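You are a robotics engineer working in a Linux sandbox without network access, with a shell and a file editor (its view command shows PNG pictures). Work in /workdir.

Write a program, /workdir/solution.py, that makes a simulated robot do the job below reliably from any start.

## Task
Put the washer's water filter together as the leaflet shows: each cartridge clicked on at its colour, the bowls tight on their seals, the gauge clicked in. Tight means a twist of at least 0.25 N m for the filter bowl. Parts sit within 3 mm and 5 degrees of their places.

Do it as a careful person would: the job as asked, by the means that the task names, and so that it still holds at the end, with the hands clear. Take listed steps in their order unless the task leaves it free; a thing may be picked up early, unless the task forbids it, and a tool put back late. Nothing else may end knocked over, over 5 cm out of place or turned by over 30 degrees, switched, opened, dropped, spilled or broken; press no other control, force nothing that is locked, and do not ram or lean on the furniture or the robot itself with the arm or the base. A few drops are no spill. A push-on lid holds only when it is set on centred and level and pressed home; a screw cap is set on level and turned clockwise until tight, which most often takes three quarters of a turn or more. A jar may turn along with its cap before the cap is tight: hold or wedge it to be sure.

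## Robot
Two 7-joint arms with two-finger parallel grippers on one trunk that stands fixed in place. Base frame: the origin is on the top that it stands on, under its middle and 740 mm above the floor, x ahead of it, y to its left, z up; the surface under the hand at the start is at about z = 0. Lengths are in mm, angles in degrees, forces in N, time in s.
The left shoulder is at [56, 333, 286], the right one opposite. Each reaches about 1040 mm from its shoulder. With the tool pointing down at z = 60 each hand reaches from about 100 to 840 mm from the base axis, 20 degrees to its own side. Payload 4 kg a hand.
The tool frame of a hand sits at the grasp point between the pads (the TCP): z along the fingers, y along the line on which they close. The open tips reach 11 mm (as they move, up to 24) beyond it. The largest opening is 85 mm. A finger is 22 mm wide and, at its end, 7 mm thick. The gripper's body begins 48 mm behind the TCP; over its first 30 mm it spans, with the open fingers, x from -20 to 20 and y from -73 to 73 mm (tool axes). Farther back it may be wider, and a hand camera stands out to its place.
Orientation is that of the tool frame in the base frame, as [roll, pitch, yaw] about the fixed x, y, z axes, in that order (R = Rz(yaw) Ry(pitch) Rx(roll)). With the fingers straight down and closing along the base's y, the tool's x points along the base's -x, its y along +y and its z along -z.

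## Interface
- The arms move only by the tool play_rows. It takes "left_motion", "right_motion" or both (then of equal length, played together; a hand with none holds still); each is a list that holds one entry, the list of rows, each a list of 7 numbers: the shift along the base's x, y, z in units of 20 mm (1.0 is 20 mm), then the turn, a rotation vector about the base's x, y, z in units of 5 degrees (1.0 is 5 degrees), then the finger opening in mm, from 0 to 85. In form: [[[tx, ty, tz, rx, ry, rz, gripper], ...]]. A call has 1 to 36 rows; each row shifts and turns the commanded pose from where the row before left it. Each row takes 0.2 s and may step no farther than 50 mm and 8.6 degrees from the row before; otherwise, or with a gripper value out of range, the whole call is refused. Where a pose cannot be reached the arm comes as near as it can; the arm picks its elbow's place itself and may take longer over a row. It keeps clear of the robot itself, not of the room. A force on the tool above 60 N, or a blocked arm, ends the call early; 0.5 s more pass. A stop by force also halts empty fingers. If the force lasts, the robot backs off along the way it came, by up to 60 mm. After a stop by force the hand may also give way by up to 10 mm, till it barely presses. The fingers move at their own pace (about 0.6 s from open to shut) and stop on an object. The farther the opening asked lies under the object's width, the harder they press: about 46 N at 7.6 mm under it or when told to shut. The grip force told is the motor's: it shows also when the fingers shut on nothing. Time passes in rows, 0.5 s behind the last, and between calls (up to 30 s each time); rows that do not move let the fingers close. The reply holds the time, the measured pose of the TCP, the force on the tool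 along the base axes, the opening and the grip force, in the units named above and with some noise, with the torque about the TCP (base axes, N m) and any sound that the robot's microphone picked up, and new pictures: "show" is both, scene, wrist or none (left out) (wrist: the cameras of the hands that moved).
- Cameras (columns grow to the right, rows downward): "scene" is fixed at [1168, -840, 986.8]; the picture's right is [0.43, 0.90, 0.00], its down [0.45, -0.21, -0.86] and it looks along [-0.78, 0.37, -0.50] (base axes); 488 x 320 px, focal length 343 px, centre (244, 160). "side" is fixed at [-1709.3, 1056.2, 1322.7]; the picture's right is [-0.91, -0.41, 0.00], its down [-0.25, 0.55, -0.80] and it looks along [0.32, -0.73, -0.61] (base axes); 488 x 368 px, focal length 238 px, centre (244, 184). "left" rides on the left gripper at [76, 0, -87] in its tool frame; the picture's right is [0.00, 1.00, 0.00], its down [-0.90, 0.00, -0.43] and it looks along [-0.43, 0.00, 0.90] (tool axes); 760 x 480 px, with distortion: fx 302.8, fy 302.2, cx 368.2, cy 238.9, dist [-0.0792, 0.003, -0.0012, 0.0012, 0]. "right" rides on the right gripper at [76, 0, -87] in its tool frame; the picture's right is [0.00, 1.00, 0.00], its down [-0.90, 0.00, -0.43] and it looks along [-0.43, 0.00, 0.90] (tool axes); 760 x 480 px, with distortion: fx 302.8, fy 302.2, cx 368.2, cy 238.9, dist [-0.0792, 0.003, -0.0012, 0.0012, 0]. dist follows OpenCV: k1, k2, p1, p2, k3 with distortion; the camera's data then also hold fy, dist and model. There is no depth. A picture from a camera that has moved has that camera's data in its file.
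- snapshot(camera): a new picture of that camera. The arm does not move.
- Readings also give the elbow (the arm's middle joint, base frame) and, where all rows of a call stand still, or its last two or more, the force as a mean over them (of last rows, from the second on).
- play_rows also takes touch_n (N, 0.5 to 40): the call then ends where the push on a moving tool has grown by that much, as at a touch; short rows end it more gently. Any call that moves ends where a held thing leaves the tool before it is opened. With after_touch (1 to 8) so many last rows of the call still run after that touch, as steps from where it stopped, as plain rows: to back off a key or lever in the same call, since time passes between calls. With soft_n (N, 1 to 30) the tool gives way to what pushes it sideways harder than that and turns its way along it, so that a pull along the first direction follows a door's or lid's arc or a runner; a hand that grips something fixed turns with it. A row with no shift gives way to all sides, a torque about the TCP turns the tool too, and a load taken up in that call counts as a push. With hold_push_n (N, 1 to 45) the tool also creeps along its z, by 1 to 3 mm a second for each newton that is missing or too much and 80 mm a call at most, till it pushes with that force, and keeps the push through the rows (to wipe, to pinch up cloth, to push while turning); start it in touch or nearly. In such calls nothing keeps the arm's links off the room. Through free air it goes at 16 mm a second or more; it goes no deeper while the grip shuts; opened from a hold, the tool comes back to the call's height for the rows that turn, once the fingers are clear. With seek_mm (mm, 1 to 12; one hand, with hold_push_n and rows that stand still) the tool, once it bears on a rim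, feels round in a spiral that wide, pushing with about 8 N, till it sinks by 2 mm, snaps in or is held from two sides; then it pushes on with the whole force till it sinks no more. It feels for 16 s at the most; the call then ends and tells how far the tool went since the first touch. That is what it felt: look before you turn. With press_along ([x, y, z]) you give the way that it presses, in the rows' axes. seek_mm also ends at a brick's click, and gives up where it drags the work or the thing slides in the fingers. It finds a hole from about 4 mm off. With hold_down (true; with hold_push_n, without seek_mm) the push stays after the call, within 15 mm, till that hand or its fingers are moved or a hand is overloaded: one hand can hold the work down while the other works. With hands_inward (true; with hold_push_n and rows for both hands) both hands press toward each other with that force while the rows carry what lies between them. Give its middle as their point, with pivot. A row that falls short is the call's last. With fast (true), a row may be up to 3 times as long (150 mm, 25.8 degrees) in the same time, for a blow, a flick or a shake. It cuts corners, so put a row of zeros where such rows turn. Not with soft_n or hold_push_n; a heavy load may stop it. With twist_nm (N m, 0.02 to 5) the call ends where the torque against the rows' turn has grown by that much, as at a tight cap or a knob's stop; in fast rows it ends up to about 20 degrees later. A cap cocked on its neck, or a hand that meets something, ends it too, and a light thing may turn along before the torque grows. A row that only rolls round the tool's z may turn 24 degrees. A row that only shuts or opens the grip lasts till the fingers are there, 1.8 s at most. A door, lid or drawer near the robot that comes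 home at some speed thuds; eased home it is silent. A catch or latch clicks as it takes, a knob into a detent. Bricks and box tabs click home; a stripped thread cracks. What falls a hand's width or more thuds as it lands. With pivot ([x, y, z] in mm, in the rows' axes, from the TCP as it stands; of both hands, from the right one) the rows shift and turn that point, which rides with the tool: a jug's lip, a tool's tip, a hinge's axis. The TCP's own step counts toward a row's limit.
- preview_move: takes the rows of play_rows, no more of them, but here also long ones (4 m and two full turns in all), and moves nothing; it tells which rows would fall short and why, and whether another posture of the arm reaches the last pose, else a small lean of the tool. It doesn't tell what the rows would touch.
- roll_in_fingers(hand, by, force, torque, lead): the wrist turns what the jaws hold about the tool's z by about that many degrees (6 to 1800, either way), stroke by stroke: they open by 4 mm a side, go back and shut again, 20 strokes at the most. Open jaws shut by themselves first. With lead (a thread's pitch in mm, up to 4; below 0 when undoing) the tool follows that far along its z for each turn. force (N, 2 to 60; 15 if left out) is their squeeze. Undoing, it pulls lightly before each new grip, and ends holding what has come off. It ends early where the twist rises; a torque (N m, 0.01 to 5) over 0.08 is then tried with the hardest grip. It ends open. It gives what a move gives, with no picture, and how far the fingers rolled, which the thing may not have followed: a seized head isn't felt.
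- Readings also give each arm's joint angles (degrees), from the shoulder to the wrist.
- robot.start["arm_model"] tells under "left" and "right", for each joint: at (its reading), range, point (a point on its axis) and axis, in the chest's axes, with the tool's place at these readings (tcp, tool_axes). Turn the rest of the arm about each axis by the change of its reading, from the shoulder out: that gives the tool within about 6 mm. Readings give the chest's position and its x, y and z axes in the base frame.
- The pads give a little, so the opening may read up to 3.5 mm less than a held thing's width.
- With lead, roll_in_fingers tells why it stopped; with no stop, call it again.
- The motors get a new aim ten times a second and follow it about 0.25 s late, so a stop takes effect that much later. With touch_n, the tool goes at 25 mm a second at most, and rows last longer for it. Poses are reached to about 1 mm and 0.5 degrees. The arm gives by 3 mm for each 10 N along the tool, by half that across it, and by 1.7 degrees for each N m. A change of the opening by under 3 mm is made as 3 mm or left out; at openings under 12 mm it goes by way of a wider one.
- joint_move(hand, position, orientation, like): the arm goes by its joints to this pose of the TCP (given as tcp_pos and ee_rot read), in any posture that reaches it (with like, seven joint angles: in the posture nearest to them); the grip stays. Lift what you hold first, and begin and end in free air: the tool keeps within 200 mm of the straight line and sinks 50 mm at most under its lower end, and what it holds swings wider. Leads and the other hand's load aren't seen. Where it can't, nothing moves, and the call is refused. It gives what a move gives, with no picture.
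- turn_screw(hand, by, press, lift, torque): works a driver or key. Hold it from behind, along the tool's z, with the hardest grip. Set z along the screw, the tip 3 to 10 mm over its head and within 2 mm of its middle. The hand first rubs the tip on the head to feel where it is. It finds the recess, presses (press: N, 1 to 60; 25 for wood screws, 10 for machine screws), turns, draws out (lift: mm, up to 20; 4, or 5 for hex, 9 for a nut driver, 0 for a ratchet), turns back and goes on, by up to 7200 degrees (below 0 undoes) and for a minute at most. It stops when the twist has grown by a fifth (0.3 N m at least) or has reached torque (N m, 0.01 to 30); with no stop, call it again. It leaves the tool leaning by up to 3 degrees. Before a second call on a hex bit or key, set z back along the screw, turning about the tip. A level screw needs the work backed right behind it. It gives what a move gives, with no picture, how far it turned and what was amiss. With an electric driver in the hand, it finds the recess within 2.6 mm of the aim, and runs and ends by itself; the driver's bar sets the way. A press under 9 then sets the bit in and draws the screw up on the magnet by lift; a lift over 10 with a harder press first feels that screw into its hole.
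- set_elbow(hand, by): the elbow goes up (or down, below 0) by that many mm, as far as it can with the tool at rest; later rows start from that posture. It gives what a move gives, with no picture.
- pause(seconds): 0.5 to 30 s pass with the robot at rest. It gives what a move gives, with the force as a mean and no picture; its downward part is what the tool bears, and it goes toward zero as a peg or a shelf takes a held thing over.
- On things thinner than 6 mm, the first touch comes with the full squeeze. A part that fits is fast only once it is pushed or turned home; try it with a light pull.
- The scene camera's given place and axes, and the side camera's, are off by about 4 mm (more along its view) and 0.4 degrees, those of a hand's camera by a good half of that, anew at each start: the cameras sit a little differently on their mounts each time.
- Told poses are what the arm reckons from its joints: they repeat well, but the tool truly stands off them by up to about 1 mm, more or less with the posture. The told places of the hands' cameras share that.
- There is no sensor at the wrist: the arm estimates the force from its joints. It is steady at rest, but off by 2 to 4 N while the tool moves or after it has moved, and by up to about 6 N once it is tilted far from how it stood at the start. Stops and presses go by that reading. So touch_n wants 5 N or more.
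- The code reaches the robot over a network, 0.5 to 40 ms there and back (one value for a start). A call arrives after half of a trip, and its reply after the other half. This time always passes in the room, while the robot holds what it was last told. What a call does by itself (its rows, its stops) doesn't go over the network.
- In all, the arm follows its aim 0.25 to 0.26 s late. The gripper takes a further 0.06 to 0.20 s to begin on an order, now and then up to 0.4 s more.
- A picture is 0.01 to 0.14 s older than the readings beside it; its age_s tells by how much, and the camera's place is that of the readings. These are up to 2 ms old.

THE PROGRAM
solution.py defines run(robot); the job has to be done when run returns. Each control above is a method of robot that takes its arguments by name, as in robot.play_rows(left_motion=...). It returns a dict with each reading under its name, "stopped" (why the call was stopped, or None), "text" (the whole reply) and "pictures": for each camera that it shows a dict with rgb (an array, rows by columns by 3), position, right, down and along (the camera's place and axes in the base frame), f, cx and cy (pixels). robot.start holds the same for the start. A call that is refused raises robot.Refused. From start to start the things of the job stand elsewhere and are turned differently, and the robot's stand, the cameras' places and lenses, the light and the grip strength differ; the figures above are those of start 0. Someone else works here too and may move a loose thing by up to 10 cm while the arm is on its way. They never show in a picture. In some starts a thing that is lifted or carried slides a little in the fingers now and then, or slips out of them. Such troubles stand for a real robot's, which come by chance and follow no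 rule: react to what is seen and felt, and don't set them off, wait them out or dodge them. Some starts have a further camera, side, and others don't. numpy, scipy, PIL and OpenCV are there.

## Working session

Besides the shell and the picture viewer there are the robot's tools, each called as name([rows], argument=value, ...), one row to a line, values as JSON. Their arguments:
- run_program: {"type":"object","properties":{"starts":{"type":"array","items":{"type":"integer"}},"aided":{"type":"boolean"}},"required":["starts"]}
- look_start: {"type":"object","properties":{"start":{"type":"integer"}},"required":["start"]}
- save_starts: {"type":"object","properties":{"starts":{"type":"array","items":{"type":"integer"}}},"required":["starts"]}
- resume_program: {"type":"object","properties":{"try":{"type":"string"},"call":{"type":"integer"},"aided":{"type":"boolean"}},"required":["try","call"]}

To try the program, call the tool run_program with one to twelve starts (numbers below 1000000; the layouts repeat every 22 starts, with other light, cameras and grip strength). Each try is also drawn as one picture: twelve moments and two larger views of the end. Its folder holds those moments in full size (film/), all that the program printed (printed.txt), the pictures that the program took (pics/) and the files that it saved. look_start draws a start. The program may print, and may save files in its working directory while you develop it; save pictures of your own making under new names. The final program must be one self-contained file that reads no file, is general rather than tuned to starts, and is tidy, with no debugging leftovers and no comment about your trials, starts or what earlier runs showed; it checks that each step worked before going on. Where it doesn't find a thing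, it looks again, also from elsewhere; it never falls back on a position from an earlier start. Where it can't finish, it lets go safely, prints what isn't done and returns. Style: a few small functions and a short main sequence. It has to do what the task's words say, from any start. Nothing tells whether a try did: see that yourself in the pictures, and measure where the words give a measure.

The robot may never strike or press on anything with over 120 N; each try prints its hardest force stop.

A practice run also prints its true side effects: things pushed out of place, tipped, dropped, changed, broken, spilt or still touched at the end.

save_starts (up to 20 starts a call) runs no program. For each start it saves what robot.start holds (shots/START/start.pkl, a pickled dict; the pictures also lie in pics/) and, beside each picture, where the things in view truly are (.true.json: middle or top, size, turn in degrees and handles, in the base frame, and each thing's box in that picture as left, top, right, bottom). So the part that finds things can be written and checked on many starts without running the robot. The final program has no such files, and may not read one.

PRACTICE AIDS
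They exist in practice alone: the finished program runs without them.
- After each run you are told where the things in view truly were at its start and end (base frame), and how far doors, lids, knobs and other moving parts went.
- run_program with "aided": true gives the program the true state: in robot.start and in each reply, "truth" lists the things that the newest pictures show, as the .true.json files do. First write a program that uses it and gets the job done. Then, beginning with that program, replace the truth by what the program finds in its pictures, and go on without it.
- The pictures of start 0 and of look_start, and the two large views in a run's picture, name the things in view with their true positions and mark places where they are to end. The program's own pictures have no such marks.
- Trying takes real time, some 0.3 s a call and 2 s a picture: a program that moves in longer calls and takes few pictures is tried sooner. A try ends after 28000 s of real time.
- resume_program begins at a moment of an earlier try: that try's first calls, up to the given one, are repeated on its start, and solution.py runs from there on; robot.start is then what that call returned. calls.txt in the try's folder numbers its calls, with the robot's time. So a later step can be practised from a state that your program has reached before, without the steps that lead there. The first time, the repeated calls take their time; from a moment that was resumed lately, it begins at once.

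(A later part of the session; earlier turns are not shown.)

```bash
cd /workdir && cat src/i_steps.py src/j_main.py
```

```text
# ---------------------------------------------------------------- what to take next, and how

ENTRY = {"ring": NECK_TOP + 1.5, "bowl": NECK_TOP + 4, "gauge": PORT_TOP + 4, **dict.fromkeys(CARTRIDGES, SPIGOT_TOP + 4)}
SINK = {"ring": -12, "bowl": 8, "gauge": 14, **dict.fromkeys(CARTRIDGES, 24)}
WELL_ON = {"bowl": NECK_TOP - 1.5, "gauge": PORT_TOP - 5, **dict.fromkeys(CARTRIDGES, SPIGOT_TOP - 15)}
PUSH = {"bowl": 10, "gauge": 20, **dict.fromkeys(CARTRIDGES, 25)}
TIGHT = 0.42


def in_sight(point, eyes, solids):
    rays = point + np.linspace(15, 150, 10)[:, None] * unit(eyes - point)[..., None, :]
    return clearance(rays, 0, solids) > 12


def hole_vote(scene, cartridge, views):
    """Above zero where the pictures show that the cartridge's foot is its open end, below where its top is."""
    vote = 0
    for sign, way in ((1, cartridge), (-1, cartridge.reversed())):
        shade = hole_shade(way, [view for view in views if in_sight(way.foot, view.eye, scene.solids(cartridge))])
        vote += 0 if shade is None else sign * (shade - 0.15)
    return vote


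def look_at_ends(scene, cartridge):
    ways, sight = [], frame(np.array([-0.15, 0, 1]), Y)
    for end in (cartridge, cartridge.reversed()):
        sides = unit(np.vstack([UP + slant * spokes(24) for slant in (0.5, 0.9, 1.3)]))
        sides = sides[(angle_between(sides, -end.axis) < 58) & in_sight(end.foot, end.foot + sides, scene.solids(cartridge))]
        if len(sides):
            tools = frame(-sides, Y)[:, None] @ SPINS[::2] @ sight.T
            places = end.foot + 190 * sides[:, None] - tools @ CAMERA_AT
            ways += find_ways(scene.arms, places, tools, [85] * len(sides), scene.solids(), floor=105, rise=0).values()
    return scene.go(cheapest(ways, "look at the cartridge's ends")).view() if ways else None


def find_holes(scene):
    """Turn each loose cartridge's frame so that its open end is its foot."""
    for part in scene.loose:
        if part.kind in CARTRIDGES and not part.directed:
            vote = hole_vote(scene, part, scene.views)
            if abs(vote) < 0.09 and (view := look_at_ends(scene, part)):
                vote += 2 * hole_vote(scene, part, [view])
            part.axes, part.directed = (part if vote > 0 else part.reversed()).axes, vote != 0


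def picks(scene, part, pose, grasps):
    """Ways to take a part that lies in the given pose. Only beside the rails may a finger go lower than a ring."""
    places, tools = grasps.around(pose)
    floor = np.clip(pose.lowest, 0, 9) + 2.5
    if part.kind == "ring":
        floor = pose.lowest - 1 - 6 * on_rails(pose) * (np.abs(tools[..., 1] @ scene.rails) < 0.45)
    return find_ways(scene.arms, places, tools, grasps.openings, scene.solids(part, give=4), floor)


def entry_pose(scene, step):
    return step.seat(scene.head, ENTRY[step.kind] + SIZES[step.kind][1] - SEAT_HEIGHT[step.kind])


def mounts(scene, arms, step, grasps):
    """Ways to set a part on its seat."""
    places, tools = grasps.around(entry_pose(scene, step))
    return find_ways(arms, places - SINK[step.kind] * UP, tools, grasps.openings, scene.solids(give=4))


def put_downs(scene, arms, part, pose, grasps):
    return find_ways(arms, *grasps.around(pose), grasps.openings, scene.solids(part), -5 if part.kind == "ring" else 0)


def resting_poses(scene, part):
    """Poses in which a part could be put down on bare table, the roomiest first."""
    radius, half = SIZES[part.kind]
    spots = scene.clearings
    room = np.min([solid.distance(spots + 20 * UP) for solid in scene.solids(part)], 0)
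    merit = np.minimum(room, 110) - np.abs(spots[:, 0] - 350) / 5 - np.abs(spots[:, 1]) / 15 + scene.rng.normal(size=len(spots)) * 8
    for spot in spots[[i for i in np.argsort(-merit) if room[i] > 55][:8]]:
        yield Thing(part.kind, spot + half * UP, np.eye(3))
        if part.kind != "ring":
            yield from (Thing(part.kind, spot + radius * UP, axes) for axes in lying(90))


def cheapest_pair(first, second, grasps):
    """The cost of the best grasp that serves at both places, and its way at the first."""
    pairs = [(way.cost + second[key].cost + grasps.costs[key[1]], way) for key, way in first.items() if key in second]
    return min(pairs, key=lambda pair: pair[0], default=(np.inf, None))


def choose(scene):
    """The part to take next, the way to it, and its step, or else a pose from which it can be taken for that.

    A part that has fallen onto the head goes first. Lying parts are preferred, since they may roll while others are taken.
    """
    steps, choices = {step.kind: step for step in reversed(scene.open_steps())}, []
    parts = [part for part in scene.loose if part.kind in steps]
    parts = [part for part in parts if around_head(scene.head).distance(part.centre) < 0] or parts
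    for step in (steps[kind] for kind in dict.fromkeys(part.kind for part in parts)):
        grasps = grasps_of(step.kind)
        onto = mounts(scene, scene.arms, step, grasps)
        for part in (part for part in parts if part.kind == step.kind):
            ways = picks(scene, part, part, grasps)
            known = part.directed or part.kind not in CARTRIDGES
            choices.append((*cheapest_pair(ways, onto if known else {}, grasps), part, step, ways, onto, grasps))
    if not choices:
        raise Setback(f"the {scene.open_steps()[0].kind} was not found")
    _, way, part, step, *_ = min(choices, key=lambda choice: choice[0] - 8 * choice[2].lies)
    if way:
        return part, way, step
    for _, _, part, _, ways, onto, grasps in choices:
        for pose in resting_poses(scene, part) if ways else ():
            _, way = cheapest_pair(ways, put_downs(scene, scene.arms, part, pose, grasps), grasps)
            if way and cheapest_pair(picks(scene, part, pose, grasps), onto, grasps)[0] < 60:
                return part, way, pose
    raise Setback(f"no arm can take the {part.kind}")


# ---------------------------------------------------------------- handling the parts

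def find_again(part, view, within):
    seen = fit(part, [view], (5, 5, 1e-3, 1e-3, 1e-3, 6 if part.lies else 1e-3))
    if seen.match < 0.35 or norm(seen.centre - part.centre) > within:
        raise Setback(f"the {part.kind} is not where it was")
    return seen


def check_surroundings(scene, place, view):
    """Parts start to roll when another one on their board is touched."""
    for part in scene.loose if scene.stirred else ():
        if norm(part.centre - place) < 200 and len(trace(part, view, 2)[0]) > 24:
            find_again(part, view, 4)
    scene.stirred = False


def pick_up(scene, part, way):
    arm, seen = scene.go(way), part
    place, tool = (way.place - part.centre) @ part.axes, part.axes.T @ way.tool
    for height in (60, 50):
        view = arm.view()
        check_surroundings(scene, way.place, view)
        seen = find_again(seen, view, 10)
        arm.settle(seen.at(place) + height * arm.up, seen.axes @ tool, within=1)
    scene.stirred = True
    short = arm.lower(seen.at(place), touch=5 if part.kind == "ring" else 7)
    if short > (3.5 if part.kind == "ring" else 10):
        raise Setback(f"something is in the way to the {part.kind}")
    if arm.stopped:
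        arm.move(arm.place + 0.8 * UP)
    arm.grip(0)
    width = 6 if part.kind == "ring" else 2 * SIZES[part.kind][int(way.opening == 85)]
    if abs(arm.width - width) > 3.8:
        raise Setback(f"the fingers missed the {part.kind}")
    arm.hold(seen)
    if part.kind != "ring":
        arm.held = between_pads(arm.held)
    scene.loose.remove(part)
    arm.rise()
    measure_held(arm, arm.view())


def between_pads(held):
    """The pads centre a rigid part and square it up."""
    axis = held.axis * (Y if abs(held.axis[1]) > 0.7 else X + UP)
    return replace(held, centre=held.centre * (X + UP), axes=frame_about(unit(axis)))


def measure_held(arm, view):
    """A ring shifts as it is pinched. Other parts stay as they were taken unless the picture shows that they slid."""
    ring = arm.held.kind == "ring"
    spread = np.array((3, 2, 3, 6, 6, 6) if ring else (4, 0.6, 4, 0.5, 6, 0.5))
    still = 0 if ring else fit(arm.part, [view], spread / 12, arm.tool, reaches=(2, 1.5, 1.5)).match
    slid = fit(arm.part, [view], spread, arm.tool)
    if slid.match < 0.6:
        slid = refine(slid, [view], 2 * spread, 12, arm.tool)
    if slid.match > max(0.4, still + 0.15):
        arm.hold(slid)


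def lined_up(scene, arm, step):
    """The tool's pose that holds the part upright just above its seat."""
    axis = arm.part.axis
    tool = from_rotvec(unit(np.cross(axis, UP)) * angle_between(axis, UP)) @ arm.tool
    place = entry_pose(scene, step).centre - tool @ arm.held.centre
    if step.kind == "ring":
        inner_finger = finger_balls(14)[finger_balls(14)[:, 1] * arm.held.centre[1] > 0]
        place[2] += max(ENTRY["ring"] - lowest_point(place, tool, inner_finger), 0)
    return place, tool


def bring_to_entry(scene, arm, step):
    for height in (15, 0):
        view = arm.view()
        measure_held(arm, view)
        scene.measure_head([view], arm.part)
        place, tool = lined_up(scene, arm, step)
        arm.settle(np.r_[place[:2], max(arm.place[2], place[2] + height)], tool)
        if arm.lower(place + height * UP) > 8:
            raise Setback(f"something is in the way of the {step.kind}")


def feel_in(arm, step):
    """Press the held part onto its seat, feeling for that where the part bears on a rim; tells whether it went on."""
    for count, pressing in ((10, {"hold_push_n": 8}), (3, {"hold_push_n": PUSH[step.kind], "seek_mm": 5})):
        arm.stay(count, press_along=[0, 0, -1], **pressing)
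        step.clicked = "snap" in arm.text
        if arm.part.foot[2] < WELL_ON[step.kind]:
            return True
    return arm.part.foot[2] < ENTRY[step.kind] - SINK[step.kind] / 2 + 1


def set_on(scene, arm, step):
    opening = 14 if step.kind == "ring" else arm.width + 10
    scene.go(cheapest(mounts(scene, [arm], step, held_grasp(arm, opening)).values(), f"bring the {step.kind} to the head"))
    for _ in range(2):
        bring_to_entry(scene, arm, step)
        step.placed = step.kind == "ring" or feel_in(arm, step)
        if step.placed:
            arm.let_go(opening)
        arm.rise()
        if step.placed:
            return
    raise Setback(f"the {step.kind} did not go on")


def put_down(scene, arm, poses):
    """Put the held part down in the first of the poses that the arm can reach."""
    opening = min(arm.width + 10, 85)
    for pose in poses:
        for way in put_downs(scene, [arm], arm.held, pose, held_grasp(arm, opening)).values():
            scene.go(way)
            arm.settle(way.place + 40 * arm.up, way.tool, within=3)
            set_down(scene, arm, way.place - 4 * UP)
            return
    raise Setback(f"there is no room to put the {arm.held.kind} down")


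def set_down(scene, arm, place):
    arm.lower(place)
    scene.loose.append(arm.part)
    arm.let_go(arm.width + 10)
    arm.rise()


def ways_down(scene, place, opening, step):
    """Ways to bring an upright hand down to a place at a step's seat, one for each turn of the wrist."""
    places = np.tile(place, (len(SPINS), 1, 1))
    return find_ways(scene.arms, places, (SPINS @ DOWN)[:, None], [opening] * len(SPINS), scene.solids(step, give=4))


def ways_onto(scene, step, height, opening):
    return ways_down(scene, scene.head.at(step.spot) + height * UP, opening, step)


def centre_over(scene, way, step, height):
    """Bring the open or shut fingers to just above a height over a seat; gives that place."""
    arm = scene.go(way)
    scene.measure_head([arm.view()])
    place = scene.head.at(step.spot) + height * UP
    arm.settle(place + 40 * UP, way.tool, within=1)
    return place


def feel_top(scene, step):
    """Lower shut fingertips onto a part; gives the arm and the height that its tool has when the part is home."""
    height = SEAT_HEIGHT[step.kind] + SIZES[step.kind][1] + tip_reach(0)
    way = cheapest(ways_onto(scene, step, height, 0).values(), f"touch the {step.kind}")
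    way.arm.lower(centre_over(scene, way, step, height) - 6 * UP)
    step.placed = -4 < way.arm.place[2] - height < 14
    if not step.placed:
        raise Setback(f"the {step.kind} is not on its seat")
    return way.arm, height


def press_home(scene, step):
    """Push a cartridge or the gauge down till it clicks, or with more than any click takes."""
    arm, height = feel_top(scene, step)
    arm.stay(8, hold_push_n=45)
    if not step.clicked and "snap" not in arm.text:
        arm.move(arm.place - 4 * UP, step=0.5)
    home = arm.place[2] < height + 2.5
    arm.rise()
    if not home:
        raise Setback(f"the {step.kind} did not click home")


def free_roll(scene, step, way, sign):
    """How far the tool can roll from a way's pose, anticlockwise (1) or clockwise (-1) as seen from above."""
    arm, solids = way.arm, way.arm.foreign(scene.solids(step, give=4))
    joints = arm.chain.follow(way.hover, way.place, way.tool)[0]
    for angle in range(0, 135, 15):
        joints, miss = arm.chain.follow(joints, way.place, turn(UP, sign * (angle + 15)) @ way.tool)
        if miss > 1 or arm.chain.slack(joints) < 12 or arm.chain.clearance(joints, solids, hand_balls(way.opening)) < 4:
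            return angle
    return 135


def screw_tight(scene, step):
    """Turn a bowl clockwise, stroke by stroke, with a grip that slips before the thread comes to harm."""
    height = SEAT_HEIGHT["bowl"] + SIZES["bowl"][1] + 5
    ways = sorted(ways_onto(scene, step, height, 66).values(), key=lambda way: way.cost + abs(way.hover[6]) / 8)[:8]
    rolls = {way: (free_roll(scene, step, way, 1), free_roll(scene, step, way, -1)) for way in ways}
    for way in ways:
        way.cost -= sum(rolls[way]) / 4
    way = cheapest(ways, "turn the bowl")
    arm, back, stroke = way.arm, rolls[way][0], sum(rolls[way])
    place, squeeze = centre_over(scene, way, step, height), 3.5
    if arm.lower(place) > 5:
        raise Setback("something is in the way to the bowl")
    start = turn(UP, back) @ way.tool
    for _ in range(1700 // max(stroke, 60) + 3):
        arm.roll(back, 22)
        arm.settle(place, start)
        arm.grip(2 * SIZES["bowl"][0] - squeeze)
        if arm.width < arm.opening + 1.5:
            step.placed = False
            raise Setback("the bowl is not on its seat")
        arm.roll(-stroke, 12, hold_push_n=8, twist_nm=0.35)
        held_up, twist = arm.stopped or arm.place[2] > place[2] - stroke / 360, twist_at_rest(arm)
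        if twist > TIGHT:
            break
        squeeze += 1.5 * bool(held_up)
        place[2] = max(min(arm.place[2], place[2]), height - 9)
        back = (rotvec(start @ arm.tool.T)[2] + 20) % 360 - 20
    arm.rise()
    arm, height = feel_top(scene, step)
    home = arm.place[2] < height + 2.5
    arm.rise()
    if twist <= TIGHT or not home:
        raise Setback("the bowl did not come tight on its seal")


def twist_at_rest(arm):
    """Turn on by a little, let go, and give the twist that the bowl stood."""
    arm.roll(-6, 1.7)
    loaded = arm.torque[2]
    arm.stay()
    loaded = max(loaded, arm.torque[2])
    arm.grip(66)
    arm.stay()
    return loaded - arm.torque[2]


def look_at_ring(scene, step):
    """Look down on a neck; gives the directions in which a ring shows on its top, and those around its foot."""
    view = scene.go(cheapest(ways_onto(scene, step, SPIGOT_TOP + 30, 14).values(), "look at the ring")).view()
    scene.measure_head([view])
    top, foot = (view.look_up(view.tones, scene.head.at(step.spot) + tube(radius, [height], 36)) @ RED
                 for radius, height in ((20.5, NECK_TOP), (26, BLOCK_TOP + 3)))
    return [spokes(36)[redness > top.min() + 0.3] for redness in (top, foot)]


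def nudge_ring(scene, step, low_side):
    """Push the low side of a ring that hangs on its neck towards the neck, so that the high side slips off."""
    place = scene.head.at(step.spot) + 45 * low_side + (BLOCK_TOP + 1.5 + tip_reach(0)) * UP
    way = cheapest(ways_down(scene, place, 0, step).values(), "nudge the ring")
    arm = scene.go(way)
    arm.settle(place + 15 * UP, way.tool)
    if arm.lower(place, touch=5) < 3:
        arm.move(place - 14 * low_side, step=1, touch_n=5)
        arm.move(arm.place + 4 * low_side)
    arm.rise()


def seat_ring(scene, step):
    for _ in range(4):
        on_top, around = look_at_ring(scene, step)
        if len(on_top) < 2:
            break
        nudge_ring(scene, step, -unit(on_top.mean(0)))
    step.placed = len(on_top) < 2 and len(around) > 10
    if not step.placed:
        raise Setback("the ring is not on its seat")


# ---------------------------------------------------------------- the job

def fit_next_part(scene):
    step = next((step for step in scene.open_steps() if step.placed), None)
    if step is None:
        if scene.open_steps()[0].kind in CARTRIDGES:
            find_holes(scene)
        part, way, step = choose(scene)
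        pick_up(scene, part, way)
        if isinstance(step, Thing):
            return put_down(scene, way.arm, chain([step], resting_poses(scene, part)))
        set_on(scene, way.arm, step)
    {"ring": seat_ring, "bowl": screw_tight}.get(step.kind, press_home)(scene, step)
    step.done = True


def clear_hands(scene):
    """After a setback: let go of what is fixed, go up, and put down what is still held."""
    for arm in scene.arms:
        if not arm.held and arm.squeeze > 5 and arm.width > 2:
            arm.let_go(arm.width + 10)
        arm.rise()
        if arm.held:
            put_down(scene, arm, resting_poses(scene, arm.held))


def withdraw(scene):
    for arm in scene.arms:
        with suppress(Setback):
            clear_hands(scene)
        with suppress(Setback):
            if arm.held:
                set_down(scene, arm, arm.place - arm.part.lowest * UP)
            if not arm.parked:
                scene.park(arm)


def assemble(scene):
    clear_hands(scene)
    scene.survey()
    for _ in range(20):
        if not scene.open_steps():
            return
        fit_next_part(scene)
    raise Setback("the parts have only been moved about")


def run(robot):
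    scene, setbacks = Scene(robot), []
    while setbacks.count(scene.undone()) < 8:
        try:
            assemble(scene)
            break
        except Exception as setback:
            print("Setback:", setback)
            setbacks.append(scene.undone())
            if scene.last_way:
                scene.last_way.arm.misses.append(scene.last_way)
    withdraw(scene)
    print("Not done: " + ", ".join(scene.undone()) if scene.undone() else "The filter is assembled.")
```

```bash
cd /workdir; cat dev.sh; cat exp/dev.py; cat exp/drop.py; cat tmp/rs.py; cat tmp/w12.py; cat tmp/w11.py; ls runs | tail -20
```

```text
#!/bin/sh
cat src/*.py exp/dev.py $@ > solution.py && python3 -c "import solution"


import sys as _sys, time as _time
np.set_printoptions(precision=1, suppress=True, linewidth=220)
_NAME = {'ring': 'seal ring', 'bowl': 'filter bowl', 'gauge': 'pressure gauge', 'head': 'filter head', 'leaflet': 'filter leaflet'}
_S = {'t': 0, 'truth': [], 'n': 0}
class _Spy:
    def __init__(s, r): s.r, s.start, s.Refused = r, r.start, r.Refused
    def _log(s, tag, side, f, k):
        _S['n'] += 1
        try: r = f(**k)
        except s.r.Refused as e:
            print(f"  #{_S['n']} {tag} {side} REFUSED {e}"); raise
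        if r.get('truth'): _S['truth'] = r['truth']
        if tag == 'snap': print(f"  #{_S['n']} snap {side}"); return r
        _S['t'] = r['time_s']
        extra = [l[:150] for l in r['text'].split('\n') if not l.startswith(('head pan', 'left_', 'right_', 'chest', 'time_s', 'truth', 'stopped')) and 'joints allow' not in l and l.strip()]
        g = lambda n: r[side + '_' + n]
        print(f"  #{_S['n']} {tag} {side[0]} t{r['time_s']:.0f} p{g('tcp_pos')} F{g('contact_force')} Tz{g('ft_torque')[2]} w{g('width')}/{g('gripper_force')}",
              ('q%s dq%d' % (np.round(g('joint angles')).astype(int).tolist(), np.abs(np.subtract(g('joint angles'), k['like'])).max())) if 'like' in k else '',
              (r['stopped'] or '').split('hand):')[-1][:60], *extra)
        return r
    def play_rows(s, **k):
        side = 'left' if 'left_motion' in k else 'right'; rows = k[side + '_motion'][0]; d = np.sum(rows, 0)
        return s._log(f"rows{np.round(d[:3] * 20, 1).tolist()}r{norm(d[3:6] * 5):.0f}o{rows[0][6]:.0f}" + ''.join(f" {a[:4]}{b}" for a, b in k.items() if 'motion' not in a and a != 'press_along'), side, s.r.play_rows, k)
    def joint_move(s, **k): return s._log('jm', k['hand'], s.r.joint_move, k)
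    def snapshot(s, **k): return s._log('snap', k['camera'], s.r.snapshot, k)
def _err(t):
    c = t.at(np.array({'leaflet': [99.5, 0, 133], 'head': [0, -29.5, 30]}.get(t.kind, [0, 0, 0.])))
    ts = [u for u in _S['truth'] if u['name'] == _NAME.get(t.kind, t.kind + ' cartridge')]
    s = f"{t.kind} m{t.match:.2f} at{c} tilt{angle_between(t.axis, UP):.1f}"
    if ts:
        u = min(ts, key=lambda u: norm(c - u['centre'])); s += f" err{c - u['centre']} truetilt{u.get('tilt')}"
    return s
def _wrap(name, after=None):
    f = globals()[name]
    def g(*a, **k):
        if after is None: print(f"== {name} t{_S['t']:.0f}", *[x.kind for x in a if isinstance(x, (Thing, Step))], *[f"{x.arm.side} cost{x.cost:.0f} open{x.opening} tilt{angle_between(x.tool[:, 2], -UP):.0f} place{x.place}" for x in a if isinstance(x, Way)])
        r = f(*a, **k)
        if after: after(r, *a)
        return r
    globals()[name] = g
for _n in ('pick_up', 'set_on', 'put_down', 'press_home', 'screw_tight', 'feel_top', 'nudge_ring', 'look_at_ends', 'clear_hands', 'withdraw'): _wrap(_n)
def _fit(r, *a):
    who = _sys._getframe(2).f_code.co_name
    if who in ('find_again', 'measure_head'): print('   >', who, _err(r), 'moved', r.centre - a[0].centre)
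_wrap('fit', _fit)
import pickle as _pk
_REC = []
def _pack(v): return dict(lens={k: x for k, x in v.lens.items() if k != 'rgb'}, png=cv2.imencode('.png', np.asarray(v.lens['rgb']))[1], mount=v.mount.copy(), clear=cv2.imencode('.png', np.uint8(v.clear))[1], side=id(v.mount))
def _save(**k):
    _REC.append(dict(k, n=_S['n'], truth=_S['truth'])); _pk.dump(_REC[-1], open('rec_%04d_%s.pkl' % (_S['n'], k['what']), 'wb'))
_mh = measure_held
def measure_held(arm, view):
    _save(what='held', view=_pack(view), place=arm.place, tool=arm.tool, held=vars(arm.held).copy(), width=arm.width)
    return _mh(arm, view)
_wrap('measure_held', lambda r, arm, v: print('   > held', _err(arm.part), 'in tool', arm.held.centre, np.round(arm.held.axis, 2).tolist()))
_wrap('twist_at_rest', lambda r, *a: print('   > twist %.2f' % r, [(u['centre'], u['yaw']) for u in _S['truth'] if u['name'] in ('filter bowl', 'filter head') and norm(np.subtract(u['centre'], a[0].place)) < 140]))
_wrap('look_at_ring', lambda r, sc, st: print('   > RING', len(r[0]), len(r[1]), [(u['centre'], u['tilt']) for u in _S['truth'] if u['name'] == 'seal ring' and norm(u['centre'] - st.seat(sc.head).centre) < 50]))
_wrap('hole_vote', lambda r, *a: print('   > vote', a[1].kind, '%.2f' % r))
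_read = Scene.read_table
def _read_table(self, views):
    t0 = _time.time()
    if self.phases: _save(what='survey', views=[_pack(v) for v in views], head=vars(self.head).copy(), phases=[[vars(s).copy() for s in p] for p in self.phases])
    try: _read(self, views)
    finally: print('== survey %.0fs' % (_time.time() - t0), np.array(self.table_sides), self.rails, *['\n   > ' + _err(t) for t in [self.head] * bool(self.head) + self.loose], '\n   > leaflet', [b.centre for b in self.leaflet])
Scene.read_table = _read_table
_run = run
def run(robot):
    try: _run(_Spy(robot))
    finally: print('END t', _S['t'])
def _tb(f):
    def g(*a):
        try: return f(*a)
        except Setback: raise
        except Exception:
            import traceback; print('BUG', traceback.format_exc()); raise
    return g
fit_next_part, clear_hands, Scene.survey = _tb(fit_next_part), _tb(clear_hands), _tb(Scene.survey)


# practice only: let go of held parts on purpose
_D = {'rng': None, 'n': {}, 'plan': None}
def _drop(scene, arm, spread):
    rng = _D['rng']; kind = arm.held.kind
    shift = np.r_[rng.normal(size=2) * spread, 0]; tilt = from_rotvec(np.r_[rng.normal(size=2) * 6, 0])
    with suppress(Setback): arm.move(arm.place + shift, tilt @ arm.tool, touch_n=10)
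    where = arm.part.centre
    arm.let_go(arm.width + (30 if kind != 'ring' else 14)); arm.stay(5)
    print('DROP', kind, _D['plan'], 'from', (where - scene.head.centre) @ scene.head.axes)
    raise Setback(f"the {kind} slipped out of the fingers")
_set_on, _bring = set_on, bring_to_entry
def set_on(scene, arm, step):
    if _D['rng'] is None: _D['rng'] = np.random.default_rng(int(abs(scene.head.centre[0]) * 1000) % 100000)
    key = len(scene.undone()); n = _D['n'].get(key, 0); _D['plan'] = None
    if n < DROPS.get(step.kind, DROPS['cartridge']):
        _D['n'][key] = n + 1; _D['plan'] = _D['rng'].choice(['hover', 'wide', 'low'])
    return _set_on(scene, arm, step)
def bring_to_entry(scene, arm, step):
    if _D['plan'] == 'hover': _drop(scene, arm, 4)
    if _D['plan'] == 'wide': _drop(scene, arm, 30)
    if _D['plan'] == 'low':
        place, tool = lined_up(scene, arm, step); arm.lower(place + (70 if step.kind == 'bowl' else 22) * UP, tool); _drop(scene, arm, 8)
    return _bring(scene, arm, step)
DROPS = {'ring': 1, 'cartridge': 1, 'bowl': 1, 'gauge': 2}
from first import *
def rescene(f):
    r,views=later(f); sc=S.Scene(Rb); sc.head=S.Thing(**r['head']); sc.phases=[[S.Step(**s) for s in p] for p in r['phases']]; sc.surveys=1
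    m=re.search(r'== survey \d+s \[(\S+)\s+(\S+)\]',open(os.path.dirname(f)+'/printed.txt').read()); sc.table_sides=[float(m[1]),float(m[2])]
    sc.views=views; sc.read_table(views); return r,sc
if __name__=='__main__':
  for f in sys.argv[1:]:
    r,sc=rescene(f); print(f[8:],'head %.2f'%sc.head.match,''.join('D' if s.done else 'p' if s.placed else '.' for p in sc.phases for s in p),*['%s %.2f %s t%.0f;'%(t.kind,t.match,t.centre.round(),S.angle_between(t.axis,S.UP)) for t in sc.loose],flush=True)
from first import *
for f in sys.argv[1:]:
    r,views=later(f); sc=S.Scene(Rb); sc.head=S.Thing(**r['head']); sc.phases=[[S.Step(**s) for s in p] for p in r['phases']]
    bare=[v.without([b for p in sc.fitted() for b in p.balls()]) for v in views]; out=[]
    for st in sc.phases[2]:
        if not st.placed:
            for h in (0,9):
                t=S.fit(st.seat(sc.head,h),bare,(2,2,4,3,3,3)); out.append('%.2f@%.0f'%(t.match,t.centre[2]))
            out.append('|')
    if 'start46' in f:
        t=S.fit(S.Thing('bowl',np.array([75,21,27.]),S.frame(S.heading(float(os.environ.get('A',99))),S.UP)),bare); out.append('mast %.2f %s'%(t.match,t.centre))
    print(f[8:],*out,flush=True)
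from rs import *
r,sc=rescene(sys.argv[1]); L,R=sc.arms
ql=np.array([62,70,-59,50,76,109,-141.]); qr=np.array(eval(sys.argv[2]),float)
q=L.chain.follow(ql,np.array([306.5,-204.4,86.7]),L.chain.forward(ql)[3])[0]
for qq in (ql,q):
    c,rad=L.chain.balls(qq,S.hand_balls(46)); print([ (round((rod.distance(c)-rad).min()),int((rod.distance(c)-rad).argmin())) for rod in R.chain.rods(qr)], L.chain.forward(qq)[0][[3,5]])
print(R.chain.forward(qr)[0][[1,3,5]])
part=[p for p in sc.loose if p.kind=='carbon'][0]; S.find_holes=None; g=S.grasps_of('carbon'); print(part.centre,part.axis)
for pp in (part,part.reversed()):
    w=S.picks(sc,part,pp,g); onto=S.mounts(sc,sc.arms,sc.open_steps()[0],g)
    for side in ('left','right'):
        print(side,len([k for k in w if k[0]==side]),len([k for k in onto if k[0]==side]),sorted(round(v.cost+onto[k].cost+g.costs[k[1]]) for k,v in w.items() if k in onto and k[0]==side)[:5],sorted(round(v.cost) for k,v in w.items() if k[0]==side)[:3])
023_start7
024_start23
024_start28
024_start31
024_start32
024_start47
025_start47
026_start47
027_start11
027_start12
027_start13
027_start14
027_start15
028_start13
028_start44
028_start48
028_start69
029_start46
029_start51
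029_start55
```

```bash
cd /workdir; for r in 028_start69 029_start46 029_start51 029_start55; do echo "### $r"; grep -E "^Setback|^DROP|^Not done|^The filter|RING" runs/$r/printed.txt | cut -c1-150 | uniq -c | head -60; done; cat tmp/first.py
```

```text
### 028_start69
      1 Setback: the ring slipped out of the fingers
      1 Setback: stopped in row 1 (right hand): the held thing left the tool; the commanded pose is now the measured one
      1    > RING 11 14 []
      1    > RING 12 22 []
      2    > RING 11 20 []
      1 Setback: the ring is not on its seat
      1    > RING 12 15 []
      3    > RING 11 15 []
      1 Setback: the ring is not on its seat
      1    > RING 6 29 []
      1    > RING 6 26 []
      1    > RING 5 27 []
      1    > RING 5 28 []
      1 Setback: the ring is not on its seat
      1    > RING 11 18 []
      1    > RING 10 18 []
      1    > RING 11 19 []
      1    > RING 10 19 []
      1 Setback: the ring is not on its seat
      1    > RING 10 23 []
      1    > RING 6 26 []
      1    > RING 4 26 []
      1    > RING 6 26 []
      1 Setback: the ring is not on its seat
      1    > RING 9 18 []
      1    > RING 11 16 []
      1    > RING 10 17 []
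      1    > RING 9 18 []
      1 Setback: the ring is not on its seat
      1 Not done: ring, ring, ring, sediment, carbon, resin, bowl, bowl, bowl, gauge
### 029_start46
      1 DROP ring hover from [-83.8 -10.5 176.1]
      1 Setback: the ring slipped out of the fingers
      1    > RING 0 22 [([202.0, 46.0, 38.0], 0)]
      1 Setback: the ring slipped out of the fingers
      1 DROP ring low from [-5.5 12.  76.3]
      1 Setback: the ring slipped out of the fingers
      1    > RING 5 10 [([261.0, -11.0, 48.0], 22)]
      1    > RING 0 24 [([254.0, -21.0, 38.0], 0)]
      1 DROP ring wide from [ 46.8  29.5 178.2]
      1 Setback: the ring slipped out of the fingers
      1    > RING 0 25 [([307.0, -88.0, 38.0], 180)]
      1 DROP resin wide from [ 95.5  47.1 188.4]
      1 Setback: the resin slipped out of the fingers
      1 DROP carbon wide from [-12.8 -11.8 189.5]
      1 Setback: the carbon slipped out of the fingers
      1 DROP carbon hover from [ -1.6   6.3 191.7]
      1 Setback: the carbon slipped out of the fingers
      1 DROP bowl wide from [-125.9  -15.5  202.6]
      1 Setback: the bowl slipped out of the fingers
      1 DROP bowl hover from [ -3.2  -3.4 202.1]
      1 Setback: the bowl slipped out of the fingers
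      1 Setback: no arm can take the bowl
      6 Setback: the bowl was not found
      1 Not done: bowl, bowl, gauge
### 029_start51
      1 DROP ring hover from [-83.3   3.5 178.6]
      1 Setback: the ring slipped out of the fingers
      1    > RING 7 8 [([143.0, -41.0, 48.0], 22)]
      1    > RING 0 24 [([143.0, -51.0, 38.0], 0)]
      1 DROP ring low from [ 6.7 -5.5 75. ]
      1 Setback: the ring slipped out of the fingers
      1    > RING 5 6 [([231.0, -13.0, 48.0], 22)]
      1    > RING 0 24 [([219.0, -11.0, 38.0], 0)]
      2 Setback: the ring slipped out of the fingers
      1    > RING 0 24 [([295.0, 27.0, 38.0], 0)]
      1 DROP sediment low from [-75.4  10.4 124.7]
      1 Setback: the sediment slipped out of the fingers
      1 DROP resin low from [ 90.5  -6.4 125.6]
      1 Setback: the resin slipped out of the fingers
      1 Setback: the carbon is not where it was
      1 DROP carbon low from [-16.1   7.2 127.8]
      1 Setback: the carbon slipped out of the fingers
      6 Setback: the arm does not reach its aim
      1 Not done: carbon, bowl, bowl, bowl, gauge
### 029_start55
      1 DROP ring wide from [-61.8 -83.  176.3]
      1 Setback: the ring slipped out of the fingers
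      1    > RING 0 22 [([134.0, -137.0, 38.0], 0)]
      1 DROP ring low from [-1.2  3.5 78.4]
      1 Setback: the ring slipped out of the fingers
      1    > RING 0 24 [([215.0, -112.0, 38.0], 0)]
      1 DROP ring low from [65.2  6.8 77.1]
      1 Setback: the ring slipped out of the fingers
      1    > RING 4 3 [([283.0, -85.0, 48.0], 22)]
      1    > RING 0 25 [([295.0, -86.0, 45.0], 15)]
      1 Setback: the carbon is not where it was
      1 DROP resin low from [ 77.2   1.5 126.1]
      1 Setback: the resin slipped out of the fingers
      1 DROP carbon wide from [ -4.8   9.9 188.2]
      1 Setback: the carbon slipped out of the fingers
      1 DROP resin wide from [184.5 -45.8 191. ]
      1 Setback: the resin slipped out of the fingers
      1 DROP bowl low from [-86.2 -10.6 170.1]
      1 Setback: the bowl slipped out of the fingers
      7 Setback: something is in the way of the bowl
      1 Not done: bowl, bowl, bowl, gauge
from rec import *
import json,re,os
CAM=np.array([[0,1,0],[-.9,0,-.43],[-.43,0,.9]]).T; u,_,v=np.linalg.svd(CAM); CAM=u@v
START=pickle.load(open('/workdir/shots/0/start.pkl','rb'))
class Rb: start=START
def load(f,mount,w=85):
    lens=json.load(open(f.replace('.png','.json'))); lens['position']=np.array(lens['position']); lens['rgb']=cv2.imread(f)[...,::-1]
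    tool=np.array([lens['right'],lens['down'],lens['along']]).T@CAM.T; place=lens['position']-tool@S.CAMERA_AT; b=S.mask_balls(w)
    v=S.View(lens,mount,np.c_[place+b[:,:3]@tool.T,b[:,3]]); v.place,v.tool=place,tool; return v
def first(run):
    """scene and the views of a run's first survey"""
    sc=S.Scene(Rb); mounts={a.side:a.mount for a in sc.arms}; views=[]; right=False
    for f in sorted(glob.glob(f'{run}/pics/*.png'),key=lambda p:int(p.split('/')[-1].split('_')[0])):
        if '/000_' in f: continue
        side=f[:-4].split('_')[-1]; v=load(f,mounts[side])
        if v.place[2]<240 or (right and side=='left'): break
        right=side=='right'; views.append(v)
    sc.views=views; sc.surveys=1
    return sc,views
def later(f):
    r=pickle.load(open(f,'rb')); ms={}
    return r,[view(p,ms.setdefault(p['side'],p['mount'])) for p in r['views']]
```

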